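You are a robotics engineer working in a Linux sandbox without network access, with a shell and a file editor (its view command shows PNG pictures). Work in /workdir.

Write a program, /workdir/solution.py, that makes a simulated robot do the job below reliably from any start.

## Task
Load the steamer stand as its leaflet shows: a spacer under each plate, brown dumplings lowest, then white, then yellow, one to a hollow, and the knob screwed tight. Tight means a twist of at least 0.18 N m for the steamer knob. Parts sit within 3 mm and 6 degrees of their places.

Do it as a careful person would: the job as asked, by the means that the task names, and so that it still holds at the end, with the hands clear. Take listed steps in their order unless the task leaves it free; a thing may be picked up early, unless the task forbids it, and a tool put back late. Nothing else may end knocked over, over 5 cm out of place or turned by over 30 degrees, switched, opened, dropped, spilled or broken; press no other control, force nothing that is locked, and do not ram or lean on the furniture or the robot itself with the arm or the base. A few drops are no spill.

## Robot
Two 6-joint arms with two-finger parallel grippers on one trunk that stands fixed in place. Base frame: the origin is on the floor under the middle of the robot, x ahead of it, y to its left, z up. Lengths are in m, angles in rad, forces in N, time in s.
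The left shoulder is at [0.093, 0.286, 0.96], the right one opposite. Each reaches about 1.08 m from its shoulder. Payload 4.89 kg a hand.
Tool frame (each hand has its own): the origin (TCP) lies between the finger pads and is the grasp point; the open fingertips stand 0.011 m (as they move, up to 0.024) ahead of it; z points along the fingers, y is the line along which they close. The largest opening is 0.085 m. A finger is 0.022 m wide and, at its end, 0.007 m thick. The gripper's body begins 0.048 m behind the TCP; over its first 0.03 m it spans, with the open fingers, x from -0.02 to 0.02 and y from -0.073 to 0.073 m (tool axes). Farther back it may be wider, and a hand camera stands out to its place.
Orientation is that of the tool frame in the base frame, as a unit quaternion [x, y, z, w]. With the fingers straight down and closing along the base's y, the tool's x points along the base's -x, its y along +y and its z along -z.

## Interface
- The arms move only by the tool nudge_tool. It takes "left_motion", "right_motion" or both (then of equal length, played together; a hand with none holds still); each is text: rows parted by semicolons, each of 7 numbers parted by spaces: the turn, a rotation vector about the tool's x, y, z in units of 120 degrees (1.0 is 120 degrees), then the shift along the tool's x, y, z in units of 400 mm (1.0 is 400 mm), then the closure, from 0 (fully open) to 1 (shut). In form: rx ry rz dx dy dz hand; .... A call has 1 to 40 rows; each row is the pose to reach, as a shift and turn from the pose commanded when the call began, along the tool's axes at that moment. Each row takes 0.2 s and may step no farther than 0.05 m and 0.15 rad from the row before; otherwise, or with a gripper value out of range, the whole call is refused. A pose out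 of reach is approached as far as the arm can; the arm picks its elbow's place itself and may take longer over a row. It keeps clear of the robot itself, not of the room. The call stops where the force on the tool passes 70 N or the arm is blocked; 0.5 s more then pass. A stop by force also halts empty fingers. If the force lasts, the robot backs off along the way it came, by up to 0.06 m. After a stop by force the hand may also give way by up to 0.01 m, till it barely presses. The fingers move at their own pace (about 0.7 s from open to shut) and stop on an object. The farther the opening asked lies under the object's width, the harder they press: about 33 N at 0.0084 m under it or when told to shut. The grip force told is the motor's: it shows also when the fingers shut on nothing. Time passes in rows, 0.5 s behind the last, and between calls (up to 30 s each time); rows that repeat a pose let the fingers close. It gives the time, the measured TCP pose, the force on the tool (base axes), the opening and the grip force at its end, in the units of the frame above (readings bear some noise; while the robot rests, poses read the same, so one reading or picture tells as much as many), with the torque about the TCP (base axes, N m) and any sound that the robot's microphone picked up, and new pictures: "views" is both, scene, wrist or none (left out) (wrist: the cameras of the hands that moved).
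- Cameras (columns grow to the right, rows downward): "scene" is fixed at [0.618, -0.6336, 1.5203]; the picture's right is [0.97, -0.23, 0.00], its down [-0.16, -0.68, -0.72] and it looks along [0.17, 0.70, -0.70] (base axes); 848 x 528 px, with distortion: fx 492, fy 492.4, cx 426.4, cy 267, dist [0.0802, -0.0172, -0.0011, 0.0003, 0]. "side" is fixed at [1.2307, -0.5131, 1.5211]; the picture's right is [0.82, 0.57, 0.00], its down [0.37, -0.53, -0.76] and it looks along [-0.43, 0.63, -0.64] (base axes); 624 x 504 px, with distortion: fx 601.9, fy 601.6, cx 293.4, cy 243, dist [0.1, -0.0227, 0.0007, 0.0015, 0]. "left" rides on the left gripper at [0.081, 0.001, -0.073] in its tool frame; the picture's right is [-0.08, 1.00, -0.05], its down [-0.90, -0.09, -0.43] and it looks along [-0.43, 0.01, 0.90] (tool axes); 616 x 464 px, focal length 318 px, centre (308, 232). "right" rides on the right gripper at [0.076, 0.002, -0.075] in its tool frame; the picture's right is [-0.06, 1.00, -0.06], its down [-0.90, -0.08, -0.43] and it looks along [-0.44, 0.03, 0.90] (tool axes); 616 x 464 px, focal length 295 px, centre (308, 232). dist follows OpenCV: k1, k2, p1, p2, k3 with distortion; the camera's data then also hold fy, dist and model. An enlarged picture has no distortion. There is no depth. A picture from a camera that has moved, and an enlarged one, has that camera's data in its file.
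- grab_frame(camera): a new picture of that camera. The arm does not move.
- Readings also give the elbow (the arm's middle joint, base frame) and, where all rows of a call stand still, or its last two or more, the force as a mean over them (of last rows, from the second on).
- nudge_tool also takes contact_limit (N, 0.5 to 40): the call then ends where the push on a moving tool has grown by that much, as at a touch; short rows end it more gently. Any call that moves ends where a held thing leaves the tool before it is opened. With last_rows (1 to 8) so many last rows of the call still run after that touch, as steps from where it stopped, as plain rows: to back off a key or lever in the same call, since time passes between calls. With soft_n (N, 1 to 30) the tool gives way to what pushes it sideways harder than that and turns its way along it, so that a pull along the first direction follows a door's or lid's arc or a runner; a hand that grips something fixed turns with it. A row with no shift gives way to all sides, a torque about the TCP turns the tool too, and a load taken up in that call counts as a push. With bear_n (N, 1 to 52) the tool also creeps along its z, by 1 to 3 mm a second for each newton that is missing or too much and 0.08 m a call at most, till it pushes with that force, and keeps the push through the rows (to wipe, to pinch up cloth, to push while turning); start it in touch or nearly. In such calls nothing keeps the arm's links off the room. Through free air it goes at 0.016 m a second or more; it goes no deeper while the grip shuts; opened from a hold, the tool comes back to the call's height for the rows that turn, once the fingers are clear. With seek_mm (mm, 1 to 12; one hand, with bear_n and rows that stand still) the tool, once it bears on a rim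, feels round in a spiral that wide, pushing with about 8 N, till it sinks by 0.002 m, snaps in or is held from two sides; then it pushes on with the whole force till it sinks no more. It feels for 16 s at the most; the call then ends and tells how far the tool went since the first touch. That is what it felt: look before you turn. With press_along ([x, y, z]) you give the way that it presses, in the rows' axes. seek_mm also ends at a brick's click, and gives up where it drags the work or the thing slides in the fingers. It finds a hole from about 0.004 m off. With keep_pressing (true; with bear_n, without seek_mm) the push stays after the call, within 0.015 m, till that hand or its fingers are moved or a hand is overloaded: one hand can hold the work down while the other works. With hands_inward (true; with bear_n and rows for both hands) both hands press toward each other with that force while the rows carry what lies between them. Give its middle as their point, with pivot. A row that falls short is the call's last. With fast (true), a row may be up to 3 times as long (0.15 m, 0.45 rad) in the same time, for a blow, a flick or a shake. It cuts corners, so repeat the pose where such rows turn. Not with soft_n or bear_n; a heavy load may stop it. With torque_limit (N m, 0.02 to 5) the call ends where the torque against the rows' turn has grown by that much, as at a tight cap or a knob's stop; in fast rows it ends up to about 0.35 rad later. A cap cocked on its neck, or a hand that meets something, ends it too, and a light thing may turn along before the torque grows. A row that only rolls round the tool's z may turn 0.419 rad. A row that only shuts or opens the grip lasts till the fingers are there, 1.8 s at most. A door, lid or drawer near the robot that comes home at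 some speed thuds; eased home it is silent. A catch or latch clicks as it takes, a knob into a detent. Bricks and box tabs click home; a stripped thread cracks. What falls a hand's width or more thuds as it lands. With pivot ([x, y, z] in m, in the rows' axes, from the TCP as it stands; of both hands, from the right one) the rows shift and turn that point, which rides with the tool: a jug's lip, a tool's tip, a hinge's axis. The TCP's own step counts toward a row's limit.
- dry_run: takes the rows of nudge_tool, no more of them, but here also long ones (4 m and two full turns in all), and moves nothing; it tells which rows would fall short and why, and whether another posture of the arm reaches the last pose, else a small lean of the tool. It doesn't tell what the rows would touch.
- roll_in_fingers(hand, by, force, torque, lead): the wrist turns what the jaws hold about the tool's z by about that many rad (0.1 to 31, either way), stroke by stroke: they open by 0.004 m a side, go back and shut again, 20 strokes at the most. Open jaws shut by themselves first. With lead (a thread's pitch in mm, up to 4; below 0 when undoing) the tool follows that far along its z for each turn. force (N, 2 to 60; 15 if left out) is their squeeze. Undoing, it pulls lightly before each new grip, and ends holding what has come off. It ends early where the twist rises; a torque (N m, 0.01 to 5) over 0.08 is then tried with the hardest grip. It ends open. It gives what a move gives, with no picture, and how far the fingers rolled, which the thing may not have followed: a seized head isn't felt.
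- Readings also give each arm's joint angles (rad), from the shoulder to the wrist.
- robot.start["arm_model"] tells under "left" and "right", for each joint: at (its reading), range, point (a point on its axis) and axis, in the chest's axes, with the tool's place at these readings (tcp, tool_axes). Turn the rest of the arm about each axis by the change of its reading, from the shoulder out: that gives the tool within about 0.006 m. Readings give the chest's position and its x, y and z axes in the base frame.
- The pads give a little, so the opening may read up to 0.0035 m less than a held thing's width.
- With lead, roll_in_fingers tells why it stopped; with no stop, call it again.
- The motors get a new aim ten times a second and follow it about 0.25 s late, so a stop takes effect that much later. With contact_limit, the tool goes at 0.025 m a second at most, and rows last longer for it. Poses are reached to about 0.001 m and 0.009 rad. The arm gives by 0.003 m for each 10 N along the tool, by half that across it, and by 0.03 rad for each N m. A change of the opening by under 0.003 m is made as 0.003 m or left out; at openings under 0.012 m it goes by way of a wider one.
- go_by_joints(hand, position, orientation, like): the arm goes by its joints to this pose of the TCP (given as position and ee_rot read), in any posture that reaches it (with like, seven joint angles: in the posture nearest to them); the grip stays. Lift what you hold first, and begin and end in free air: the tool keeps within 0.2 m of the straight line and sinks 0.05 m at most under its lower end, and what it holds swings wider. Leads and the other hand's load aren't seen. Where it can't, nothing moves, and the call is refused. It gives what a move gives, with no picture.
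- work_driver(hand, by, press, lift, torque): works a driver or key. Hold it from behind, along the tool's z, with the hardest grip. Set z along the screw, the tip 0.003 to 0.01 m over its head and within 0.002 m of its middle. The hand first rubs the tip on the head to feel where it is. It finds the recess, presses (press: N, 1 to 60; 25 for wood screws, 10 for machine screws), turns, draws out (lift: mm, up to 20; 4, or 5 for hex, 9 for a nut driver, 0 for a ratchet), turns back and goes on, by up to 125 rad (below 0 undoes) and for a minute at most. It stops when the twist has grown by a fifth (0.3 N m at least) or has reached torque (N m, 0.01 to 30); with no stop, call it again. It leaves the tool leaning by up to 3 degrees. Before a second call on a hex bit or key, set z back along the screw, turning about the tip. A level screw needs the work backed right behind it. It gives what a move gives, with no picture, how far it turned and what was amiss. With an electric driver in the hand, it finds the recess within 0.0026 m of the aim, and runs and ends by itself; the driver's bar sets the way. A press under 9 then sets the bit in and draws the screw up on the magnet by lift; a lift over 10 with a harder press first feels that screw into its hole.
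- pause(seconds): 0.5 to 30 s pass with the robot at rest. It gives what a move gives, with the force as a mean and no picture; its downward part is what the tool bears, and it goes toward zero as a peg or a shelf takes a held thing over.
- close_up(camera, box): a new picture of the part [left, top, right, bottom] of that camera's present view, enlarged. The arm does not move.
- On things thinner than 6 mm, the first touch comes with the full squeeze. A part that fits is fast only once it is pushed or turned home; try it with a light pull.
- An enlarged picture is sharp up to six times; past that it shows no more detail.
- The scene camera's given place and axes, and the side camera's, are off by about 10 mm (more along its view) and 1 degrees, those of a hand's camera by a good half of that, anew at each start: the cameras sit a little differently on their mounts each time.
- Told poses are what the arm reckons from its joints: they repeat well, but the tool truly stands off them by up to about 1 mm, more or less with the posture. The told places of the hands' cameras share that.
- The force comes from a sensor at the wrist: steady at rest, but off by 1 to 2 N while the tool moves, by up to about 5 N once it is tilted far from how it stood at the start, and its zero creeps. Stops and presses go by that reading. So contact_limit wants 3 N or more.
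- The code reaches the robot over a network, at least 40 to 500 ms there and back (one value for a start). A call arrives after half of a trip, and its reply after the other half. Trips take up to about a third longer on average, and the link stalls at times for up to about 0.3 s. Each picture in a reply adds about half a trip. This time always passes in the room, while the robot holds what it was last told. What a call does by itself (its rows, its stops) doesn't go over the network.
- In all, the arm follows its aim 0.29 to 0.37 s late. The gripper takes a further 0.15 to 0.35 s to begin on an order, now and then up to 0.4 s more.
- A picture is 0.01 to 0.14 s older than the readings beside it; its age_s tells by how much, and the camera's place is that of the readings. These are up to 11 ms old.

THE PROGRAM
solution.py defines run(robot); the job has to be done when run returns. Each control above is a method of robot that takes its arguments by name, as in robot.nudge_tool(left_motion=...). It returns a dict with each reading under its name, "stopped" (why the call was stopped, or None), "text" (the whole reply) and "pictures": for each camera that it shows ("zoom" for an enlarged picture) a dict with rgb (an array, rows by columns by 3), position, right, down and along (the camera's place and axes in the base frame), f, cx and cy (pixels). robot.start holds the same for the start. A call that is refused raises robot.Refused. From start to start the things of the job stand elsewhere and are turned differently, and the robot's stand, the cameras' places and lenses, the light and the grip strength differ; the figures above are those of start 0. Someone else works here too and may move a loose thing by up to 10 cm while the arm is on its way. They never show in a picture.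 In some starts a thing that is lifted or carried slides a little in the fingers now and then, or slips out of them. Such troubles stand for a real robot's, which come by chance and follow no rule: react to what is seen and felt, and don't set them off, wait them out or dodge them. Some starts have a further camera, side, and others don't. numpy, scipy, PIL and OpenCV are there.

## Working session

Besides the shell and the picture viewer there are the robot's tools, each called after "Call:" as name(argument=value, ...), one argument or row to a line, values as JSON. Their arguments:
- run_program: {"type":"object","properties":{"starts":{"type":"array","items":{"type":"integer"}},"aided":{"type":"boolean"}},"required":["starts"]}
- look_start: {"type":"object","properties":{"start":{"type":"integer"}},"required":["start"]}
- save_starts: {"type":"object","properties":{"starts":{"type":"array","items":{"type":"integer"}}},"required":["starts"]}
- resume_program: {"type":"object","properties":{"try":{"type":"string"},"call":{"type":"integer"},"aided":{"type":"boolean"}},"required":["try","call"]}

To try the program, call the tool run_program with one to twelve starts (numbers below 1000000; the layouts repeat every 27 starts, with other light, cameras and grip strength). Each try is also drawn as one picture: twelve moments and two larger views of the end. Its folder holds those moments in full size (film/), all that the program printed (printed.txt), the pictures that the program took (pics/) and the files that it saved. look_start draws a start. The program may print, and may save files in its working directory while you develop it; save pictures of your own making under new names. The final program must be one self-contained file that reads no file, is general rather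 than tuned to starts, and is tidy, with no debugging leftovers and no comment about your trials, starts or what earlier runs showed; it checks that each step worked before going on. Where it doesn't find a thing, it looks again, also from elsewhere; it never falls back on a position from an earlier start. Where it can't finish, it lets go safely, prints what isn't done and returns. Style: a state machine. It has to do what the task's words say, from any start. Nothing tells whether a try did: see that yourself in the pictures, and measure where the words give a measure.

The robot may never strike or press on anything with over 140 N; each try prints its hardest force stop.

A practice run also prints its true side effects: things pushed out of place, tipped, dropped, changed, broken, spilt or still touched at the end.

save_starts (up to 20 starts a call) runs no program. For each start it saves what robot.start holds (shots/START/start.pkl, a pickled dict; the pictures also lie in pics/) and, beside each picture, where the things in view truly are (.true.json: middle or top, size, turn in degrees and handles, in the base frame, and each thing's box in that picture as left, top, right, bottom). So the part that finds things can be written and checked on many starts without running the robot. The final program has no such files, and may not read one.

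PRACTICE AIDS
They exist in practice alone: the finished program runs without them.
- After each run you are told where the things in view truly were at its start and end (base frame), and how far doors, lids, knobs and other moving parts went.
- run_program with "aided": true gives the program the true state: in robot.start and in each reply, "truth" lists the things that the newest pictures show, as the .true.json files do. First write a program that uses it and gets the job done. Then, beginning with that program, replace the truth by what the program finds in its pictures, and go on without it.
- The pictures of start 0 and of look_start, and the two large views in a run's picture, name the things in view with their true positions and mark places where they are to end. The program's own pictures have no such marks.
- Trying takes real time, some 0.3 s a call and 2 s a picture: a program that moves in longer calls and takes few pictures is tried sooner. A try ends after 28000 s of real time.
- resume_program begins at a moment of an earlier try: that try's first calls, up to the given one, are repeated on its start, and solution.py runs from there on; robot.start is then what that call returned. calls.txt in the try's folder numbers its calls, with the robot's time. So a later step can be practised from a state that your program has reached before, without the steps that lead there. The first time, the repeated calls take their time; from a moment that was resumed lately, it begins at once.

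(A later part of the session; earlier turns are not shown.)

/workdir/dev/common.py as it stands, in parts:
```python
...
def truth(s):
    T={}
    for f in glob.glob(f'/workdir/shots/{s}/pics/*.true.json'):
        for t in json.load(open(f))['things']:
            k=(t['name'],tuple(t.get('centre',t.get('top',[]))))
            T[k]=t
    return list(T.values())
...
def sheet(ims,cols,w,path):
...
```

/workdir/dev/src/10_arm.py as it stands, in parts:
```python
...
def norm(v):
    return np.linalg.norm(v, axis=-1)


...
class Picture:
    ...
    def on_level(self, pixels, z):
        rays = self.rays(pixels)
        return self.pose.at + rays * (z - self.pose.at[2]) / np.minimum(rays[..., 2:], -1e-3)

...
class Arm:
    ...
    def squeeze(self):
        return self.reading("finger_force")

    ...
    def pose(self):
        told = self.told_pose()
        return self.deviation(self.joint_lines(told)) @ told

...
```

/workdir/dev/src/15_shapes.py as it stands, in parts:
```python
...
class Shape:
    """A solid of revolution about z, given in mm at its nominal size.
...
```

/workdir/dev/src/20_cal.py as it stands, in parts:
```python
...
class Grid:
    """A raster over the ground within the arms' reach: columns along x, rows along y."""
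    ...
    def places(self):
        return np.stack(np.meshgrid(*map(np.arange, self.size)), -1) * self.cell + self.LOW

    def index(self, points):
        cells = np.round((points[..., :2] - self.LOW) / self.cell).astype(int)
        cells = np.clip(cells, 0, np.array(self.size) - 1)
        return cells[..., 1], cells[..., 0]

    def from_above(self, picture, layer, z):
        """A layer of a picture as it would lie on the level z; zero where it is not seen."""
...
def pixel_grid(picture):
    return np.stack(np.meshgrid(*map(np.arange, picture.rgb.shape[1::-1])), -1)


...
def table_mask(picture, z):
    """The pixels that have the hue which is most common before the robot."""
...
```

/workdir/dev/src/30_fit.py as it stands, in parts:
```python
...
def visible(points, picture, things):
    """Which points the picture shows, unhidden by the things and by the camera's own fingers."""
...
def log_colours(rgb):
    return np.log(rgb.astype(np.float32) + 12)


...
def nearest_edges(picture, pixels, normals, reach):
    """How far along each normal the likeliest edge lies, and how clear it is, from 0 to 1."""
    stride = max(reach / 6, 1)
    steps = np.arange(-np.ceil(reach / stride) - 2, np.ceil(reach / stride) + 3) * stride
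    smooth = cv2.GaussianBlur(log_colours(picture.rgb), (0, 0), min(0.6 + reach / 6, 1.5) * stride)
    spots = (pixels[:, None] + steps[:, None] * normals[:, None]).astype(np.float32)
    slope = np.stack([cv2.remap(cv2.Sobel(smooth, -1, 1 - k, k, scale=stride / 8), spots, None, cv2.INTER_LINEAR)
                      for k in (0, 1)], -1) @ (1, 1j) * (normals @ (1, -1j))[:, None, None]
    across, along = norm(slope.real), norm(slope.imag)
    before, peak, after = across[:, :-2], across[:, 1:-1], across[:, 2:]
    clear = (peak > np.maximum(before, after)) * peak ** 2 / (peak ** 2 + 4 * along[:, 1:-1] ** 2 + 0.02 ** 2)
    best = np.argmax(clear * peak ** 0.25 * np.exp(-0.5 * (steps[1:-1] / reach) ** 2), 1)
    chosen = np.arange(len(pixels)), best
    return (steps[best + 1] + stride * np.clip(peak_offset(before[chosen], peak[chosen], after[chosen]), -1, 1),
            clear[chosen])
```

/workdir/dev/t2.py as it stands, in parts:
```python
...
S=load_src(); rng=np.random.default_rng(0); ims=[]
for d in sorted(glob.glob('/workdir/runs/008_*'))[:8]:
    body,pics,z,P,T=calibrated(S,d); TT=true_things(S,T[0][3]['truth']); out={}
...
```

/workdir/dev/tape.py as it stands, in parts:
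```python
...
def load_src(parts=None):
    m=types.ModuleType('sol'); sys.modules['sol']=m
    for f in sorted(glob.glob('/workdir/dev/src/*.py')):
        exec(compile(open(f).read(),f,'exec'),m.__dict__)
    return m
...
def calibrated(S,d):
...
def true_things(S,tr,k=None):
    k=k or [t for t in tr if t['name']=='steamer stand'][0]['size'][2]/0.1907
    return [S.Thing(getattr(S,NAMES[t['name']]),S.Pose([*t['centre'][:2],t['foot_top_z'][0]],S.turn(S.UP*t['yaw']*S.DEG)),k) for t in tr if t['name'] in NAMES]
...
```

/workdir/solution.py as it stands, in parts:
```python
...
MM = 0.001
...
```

View /workdir/pics/a.png

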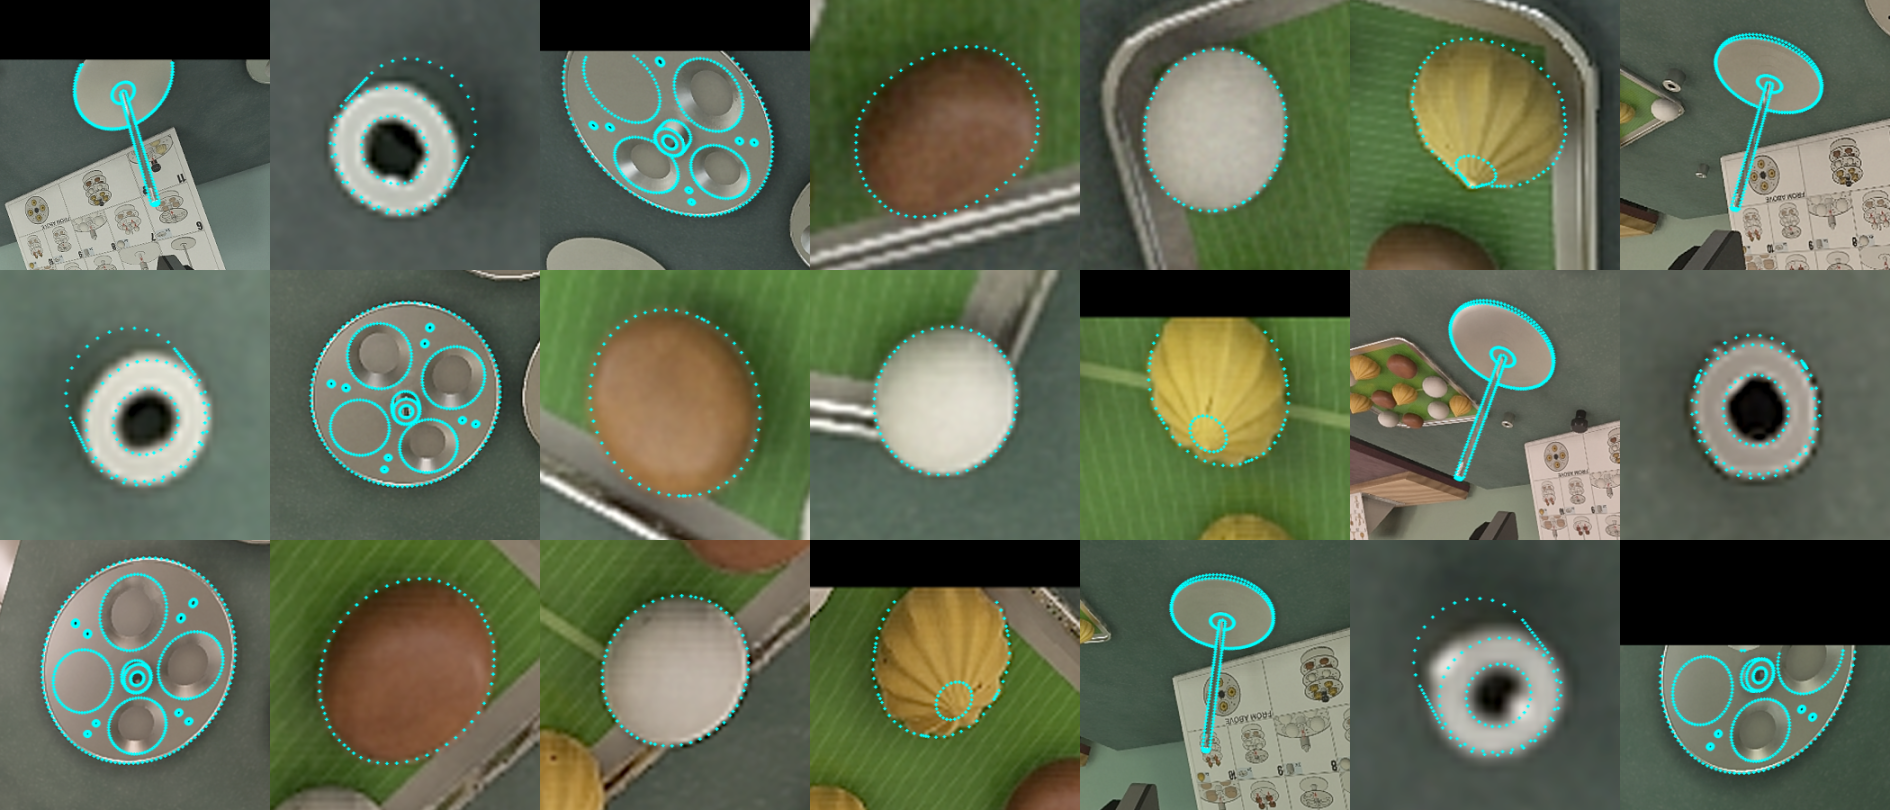

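```bash
cd /workdir/dev; python - <<'E'
import re
s=open('src/30_fit.py').read()
s=s.replace("smooth = cv2.GaussianBlur(log_colours(picture.rgb), (0, 0), min(0.6 + reach / 6, 1.5) * stride)","smooth = cv2.GaussianBlur(picture.rgb.astype(np.float32) + 12, (0, 0), min(0.5 + reach / 6, 1.5) * stride)")
s=s.replace("    across, along = norm(slope.real), norm(slope.imag)\n","    slope /= cv2.remap(smooth, spots, None, cv2.INTER_LINEAR).mean(1, keepdims=True)\n    across, along = norm(slope.real), norm(slope.imag)\n")
open('src/30_fit.py','w').write(s)
s=open('src/15_shapes.py').read()
s=re.sub(r'YELLOW = .*?soft=True\)','''YELLOW = Shape("yellow dumpling", [[(14, 0), (16.2, 2), (17.6, 8.5), (17, 14), (14, 20.5), (1.2, 35.5)]],
               grip=(5, 7, 35.5), soft=True)''',s,flags=re.S)
open('src/15_shapes.py','w').write(s)
E
cat > src/40_over.py <<'E'


# ---------------------------------------------------------------- finding things on the table

class Overview:
    """Several pictures laid over each other as seen from above."""

    def __init__(self, pictures, table):
        self.pictures, self.table, self.grid = pictures, table, Grid(1.5 * MM)
        self.layers = []
        for picture in pictures:
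            ground = picture.on_level(pixel_grid(picture)[2::4, 2::4], table)
            nearness = np.exp(-(norm(ground - picture.pose.at) / 0.45) ** 3)
            weight = nearness * visible(ground.reshape(-1, 3), picture, []).reshape(nearness.shape)
            weight = cv2.resize(cv2.erode(weight, np.ones((5, 5))), picture.rgb.shape[1::-1])
            logs, bare = log_colours(picture.rgb), table_mask(picture, table)
            self.layers.append(np.dstack([logs - np.median(logs[bare], 0), weight]).astype(np.float32))

    def blend(self, height, feature=lambda logs: logs):
        """The weighted mean of a feature of the pictures, on the level so high over the table."""
        total, weights = 0, 0.03
        for picture, layer in zip(self.pictures, self.layers):
            flat = self.grid.from_above(picture, layer, self.table + height)
            total += np.atleast_3d(feature(flat[..., :3])) * flat[..., 3:]
            weights += flat[..., 3:]
        return np.squeeze(total / weights)

    def ring_votes(self, edges, radius):
        """How well a circle of that radius about each cell lies on the edges."""
        steps = np.arange(-np.ceil(radius / self.grid.cell) - 3, np.ceil(radius / self.grid.cell) + 4)
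        offsets = steps + 1j * steps[:, None]
        ring = np.exp(-(np.abs(offsets) - radius / self.grid.cell) ** 2)
        kernel = ring / ring.sum() * np.exp(2j * np.angle(offsets))
        return sum(cv2.filter2D(part(edges).copy(), -1, part(kernel).copy()) for part in (np.real, np.imag))

    def peaks(self, votes, apart, least):
        """The places and votes of the best cells, best first."""
        size = 2 * int(apart / self.grid.cell) + 1
        best = (votes >= ndimage.maximum_filter(votes, size)) & (votes > least)
        order = np.argsort(-votes[best])
        return list(zip(self.grid.places()[best][order], votes[best][order]))
E
cat > t3.py <<'E'
from tape import *
import time
S=load_src(); ims=[]
for d in sorted(glob.glob('/workdir/runs/008_*'))[:8]:
    body,pics,z,P,T=calibrated(S,d); TT=true_things(S,T[0][3]['truth']); k=TT[0].scale
    t0=time.time(); O=S.Overview(pics,z); print(d[-7:])
    col=O.blend(0.016); sm=cv2.GaussianBlur(col,(0,0),3)
    for name,h,rs,n in [('stand',4,[67.5],2),('plate',12,[78],4),('spacer',24,[10,4.6],5),('knob',30,[15.2],3),('dump',17,[17.7],14)]:
        E=O.blend(h*k*1e-3,S.edge_field); V=np.mean([O.ring_votes(E,r*k*1e-3) for r in rs],0); o=[]
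        for xy,v in O.peaks(V,rs[0]*1e-3,0.1):
            near=min(TT,key=lambda t:S.norm(t.pose.at[:2]-xy)-t.radius); dd=S.norm(near.pose.at[:2]-xy)
            if name not in('stand','plate') and near.shape in(S.PLATE,S.STAND) and dd<near.radius: continue
            c=sm[O.grid.index(xy)]
            if name=='knob' and c[0]>0.2: continue
            o.append('%s %.2f'%(near.shape.name[:2] if dd<0.004 else '??',v)+(' (%.1f %.2f %.2f)'%(c.mean(),c[0]-c[1],c[1]-c[2]) if name in('knob','dump') else ''))
        print('  ',name,', '.join(o[:n]))
    if len(ims)<4: ims.append(np.clip(np.exp(O.blend(0.004))*[60,75,70],0,255).astype(np.uint8)[...,::-1])
print(time.time()-t0)
sheet(ims,4,480,'/workdir/pics/a.png')
E
python t3.py
```

```text
_start0
   stand st 0.93, ?? 0.34
   plate pl 0.95, pl 0.94, pl 0.91, ?? 0.28
   spacer sp 0.93, sp 0.90, sp 0.89, ?? 0.35, ?? 0.34
   knob ?? 0.47 (-0.2 0.13 -0.03), ?? 0.34 (0.1 0.04 0.03), ?? 0.27 (0.0 0.04 0.03)
   dump wh 0.81 (0.9 0.14 -0.01), wh 0.79 (0.8 0.15 -0.00), wh 0.70 (0.8 0.14 0.00), wh 0.69 (0.8 0.14 0.01), br 0.61 (0.2 0.46 0.24), ?? 0.56 (0.4 0.29 0.58), br 0.56 (0.2 0.42 0.25), ?? 0.54 (0.4 0.29 0.57), br 0.52 (0.2 0.42 0.22), br 0.51 (0.1 0.43 0.25), ?? 0.51 (0.4 0.30 0.58), ye 0.50 (0.5 0.27 0.58), ?? 0.42 (0.4 0.14 0.08), ?? 0.36 (0.4 0.12 0.03)
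start15
   stand st 0.84, ?? 0.36
   plate pl 0.93, pl 0.93, pl 0.92, ?? 0.35
   spacer sp 0.90, sp 0.83, sp 0.81, ?? 0.40, ?? 0.37
   knob ?? 0.55 (-0.4 0.19 -0.06), ?? 0.35 (-0.0 0.09 -0.01), ?? 0.28 (0.0 0.23 -0.07)
   dump wh 0.87 (0.9 0.21 -0.05), wh 0.86 (0.8 0.21 -0.05), wh 0.84 (0.8 0.21 -0.05), br 0.80 (0.1 0.50 0.30), br 0.77 (0.2 0.49 0.28), ?? 0.75 (0.4 0.34 0.70), ?? 0.74 (0.4 0.34 0.69), br 0.74 (0.1 0.52 0.32), ye 0.72 (0.4 0.33 0.71), br 0.70 (0.1 0.50 0.31), wh 0.66 (0.9 0.21 -0.06), ?? 0.54 (0.4 0.34 0.70), ?? 0.42 (-0.4 0.19 -0.06), ?? 0.34 (0.5 0.23 0.02)
start17
   stand st 0.84, ?? 0.36
   plate pl 0.93, pl 0.92, pl 0.90, ?? 0.35
   spacer sp 0.91, sp 0.90, sp 0.77, ?? 0.37, ?? 0.34
   knob ?? 0.44 (-0.8 0.11 -0.04), ?? 0.32 (-0.0 0.08 0.00), ?? 0.25 (-0.3 0.14 -0.06)
   dump wh 0.80 (0.7 0.15 -0.05), wh 0.78 (0.7 0.16 -0.05), br 0.77 (0.0 0.52 0.21), wh 0.76 (0.7 0.16 -0.05), br 0.75 (0.0 0.53 0.22), br 0.72 (0.1 0.52 0.20), br 0.70 (0.1 0.52 0.20), ?? 0.62 (0.3 0.34 0.69), wh 0.61 (0.7 0.16 -0.05), ye 0.61 (0.3 0.35 0.70), ?? 0.54 (0.3 0.35 0.70), ?? 0.46 (0.3 0.35 0.65), ?? 0.40 (0.4 0.19 0.04), ?? 0.34 (0.3 0.15 -0.03)
start20
   stand st 0.88, ?? 0.37
   plate pl 0.94, pl 0.93, pl 0.92, ?? 0.39
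   spacer sp 0.89, sp 0.86, sp 0.85, ?? 0.32, ?? 0.32
   knob ?? 0.46 (-0.3 0.16 -0.05), ?? 0.26 (-0.6 0.18 -0.03), ?? 0.23 (-0.7 0.13 -0.05)
   dump wh 0.82 (0.9 0.18 -0.04), wh 0.80 (0.8 0.18 -0.04), ?? 0.74 (0.5 0.32 0.59), br 0.74 (0.2 0.47 0.22), br 0.71 (0.2 0.47 0.23), br 0.69 (0.2 0.48 0.23), ?? 0.66 (0.2 0.48 0.23), wh 0.63 (0.8 0.18 -0.03), ?? 0.57 (0.5 0.32 0.59), ?? 0.55 (0.8 0.19 -0.04), ?? 0.48 (0.5 0.32 0.58), ye 0.43 (0.4 0.33 0.59), ?? 0.38 (0.3 0.14 -0.02), ?? 0.36 (0.4 0.20 0.07)
start24
   stand st 0.85, ?? 0.41
   plate pl 0.93, pl 0.93, pl 0.92, ?? 0.32
   spacer sp 0.91, sp 0.85, sp 0.85, ?? 0.43, ?? 0.36
   knob ?? 0.52 (-0.4 0.16 -0.12), ?? 0.30 (-0.6 0.21 -0.12), ?? 0.28 (-0.1 0.07 -0.02)
   dump wh 0.79 (0.7 0.16 -0.09), wh 0.79 (0.8 0.16 -0.09), wh 0.78 (0.7 0.16 -0.08), br 0.74 (0.0 0.45 0.16), wh 0.72 (0.7 0.16 -0.08), ?? 0.70 (0.4 0.31 0.49), br 0.70 (0.0 0.46 0.16), br 0.67 (0.0 0.45 0.16), br 0.64 (0.0 0.44 0.14), ?? 0.58 (0.3 0.30 0.50), ?? 0.54 (0.4 0.30 0.46), ye 0.54 (0.4 0.30 0.46), ?? 0.40 (-0.4 0.16 -0.12), ?? 0.36 (0.4 0.19 0.00)
_start3
   stand st 0.87, ?? 0.34
   plate pl 0.91, pl 0.90, pl 0.88, ?? 0.32
   spacer sp 0.87, sp 0.83, sp 0.78, ?? 0.55, ?? 0.44
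   knob ?? 0.45 (-0.7 0.10 -0.02), ?? 0.28 (-0.1 0.07 0.01), ?? 0.26 (-0.1 0.06 0.01)
   dump wh 0.86 (0.9 0.13 -0.02), wh 0.85 (0.9 0.13 -0.03), wh 0.84 (0.8 0.13 -0.02), br 0.76 (0.2 0.43 0.27), br 0.73 (0.1 0.44 0.28), br 0.73 (0.1 0.43 0.27), wh 0.72 (0.9 0.13 -0.02), br 0.70 (0.1 0.44 0.28), ?? 0.70 (0.5 0.26 0.60), ?? 0.69 (0.5 0.26 0.61), ?? 0.63 (0.5 0.26 0.58), ye 0.57 (0.4 0.26 0.65), ?? 0.45 (-0.7 0.11 -0.02), ?? 0.37 (0.4 0.15 0.10)
_start5
   stand st 0.91, ?? 0.35
   plate pl 0.93, pl 0.90, pl 0.88, ?? 0.29
   spacer sp 0.90, sp 0.87, sp 0.83, ?? 0.46, ?? 0.34
   knob ?? 0.34 (-0.2 0.33 0.37), ?? 0.31 (-0.4 0.12 -0.01), ?? 0.30 (-0.1 0.26 0.33)
   dump wh 0.77 (0.9 0.15 -0.01), wh 0.74 (0.9 0.15 -0.00), wh 0.69 (0.9 0.15 0.01), br 0.66 (0.2 0.50 0.31), wh 0.66 (0.8 0.15 0.01), br 0.59 (0.2 0.50 0.32), ?? 0.56 (0.6 0.31 0.64), br 0.55 (0.1 0.49 0.29), br 0.54 (0.2 0.49 0.29), ?? 0.54 (0.5 0.32 0.70), ?? 0.54 (0.5 0.31 0.68), ye 0.53 (0.5 0.31 0.63), ?? 0.40 (0.5 0.18 0.13), ?? 0.36 (0.3 0.10 0.02)
_start7
   stand st 0.86, ?? 0.37
   plate pl 0.93, pl 0.93, pl 0.92, ?? 0.33
   spacer sp 0.92, sp 0.91, sp 0.77, ?? 0.45, ?? 0.40
   knob ?? 0.55 (-0.3 0.15 -0.07), ?? 0.34 (-0.0 0.08 -0.01), ?? 0.27 (0.0 0.07 0.02)
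   dump wh 0.85 (0.8 0.16 -0.04), wh 0.75 (0.8 0.15 -0.05), ?? 0.73 (0.4 0.26 0.55), ?? 0.73 (0.4 0.26 0.59), br 0.73 (0.1 0.42 0.28), ?? 0.72 (0.3 0.26 0.60), br 0.72 (0.1 0.42 0.27), wh 0.71 (0.8 0.15 -0.04), br 0.69 (0.1 0.40 0.24), wh 0.62 (0.7 0.16 -0.04), br 0.62 (0.1 0.41 0.24), ye 0.57 (0.4 0.28 0.55), ?? 0.45 (-0.3 0.15 -0.07), ?? 0.35 (0.3 0.13 -0.05)
6.85093879699707
```

View /workdir/pics/a.png

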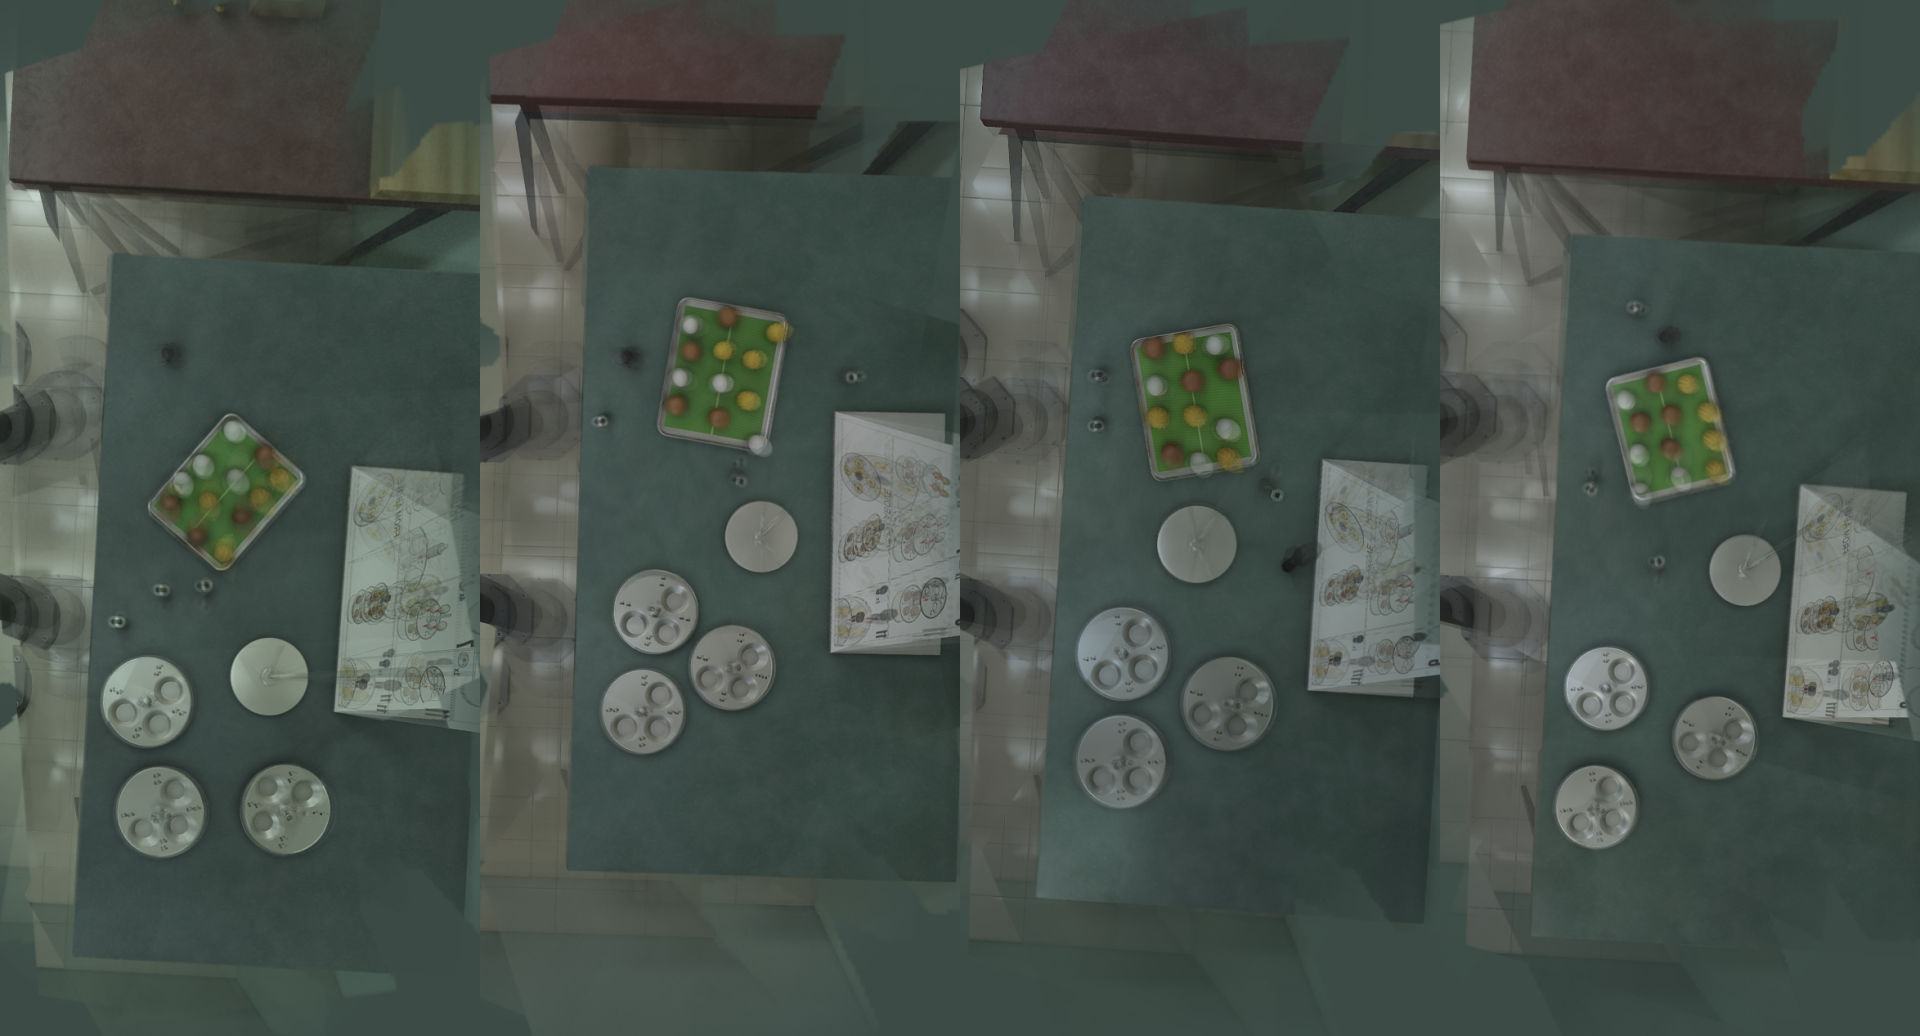

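```bash
cd /workdir/dev; cat > t4.py <<'E'
from tape import *
S=load_src(); ims=[]
print([(s,t['name'][:4],t['tilt']) for s in range(27) for t in truth(s) if t.get('tilt',0)>0])
for d in ['/workdir/runs/008_start20','/workdir/runs/008_start15']:
    body,pics,z,P,T=calibrated(S,d); TT=true_things(S,T[0][3]['truth']); k=TT[0].scale
    seen=set()
    for n,name,kw,rep in T:
        for t in rep.get('truth') or []:
            key=(t['name'],tuple(t['centre']))
            if key not in seen and n>0: print(n,t)
            seen.add(key)
    O=S.Overview(pics,z); O.grid=S.Grid(0.0007); c=np.mean([t.pose.at for t in TT if t.shape.soft],0); i,j=O.grid.index(c)
    for h in (4,8,12,16,20):
        col=O.blend(h*1e-3*k)[i-260:i+260,j-230:j+230]
        ims.append(np.clip(np.exp(col)*[60,75,70]*1.3,0,255).astype(np.uint8)[...,::-1])
sheet(ims,5,380,'/workdir/pics/a.png')
E
python t4.py
```

```text
[]
```

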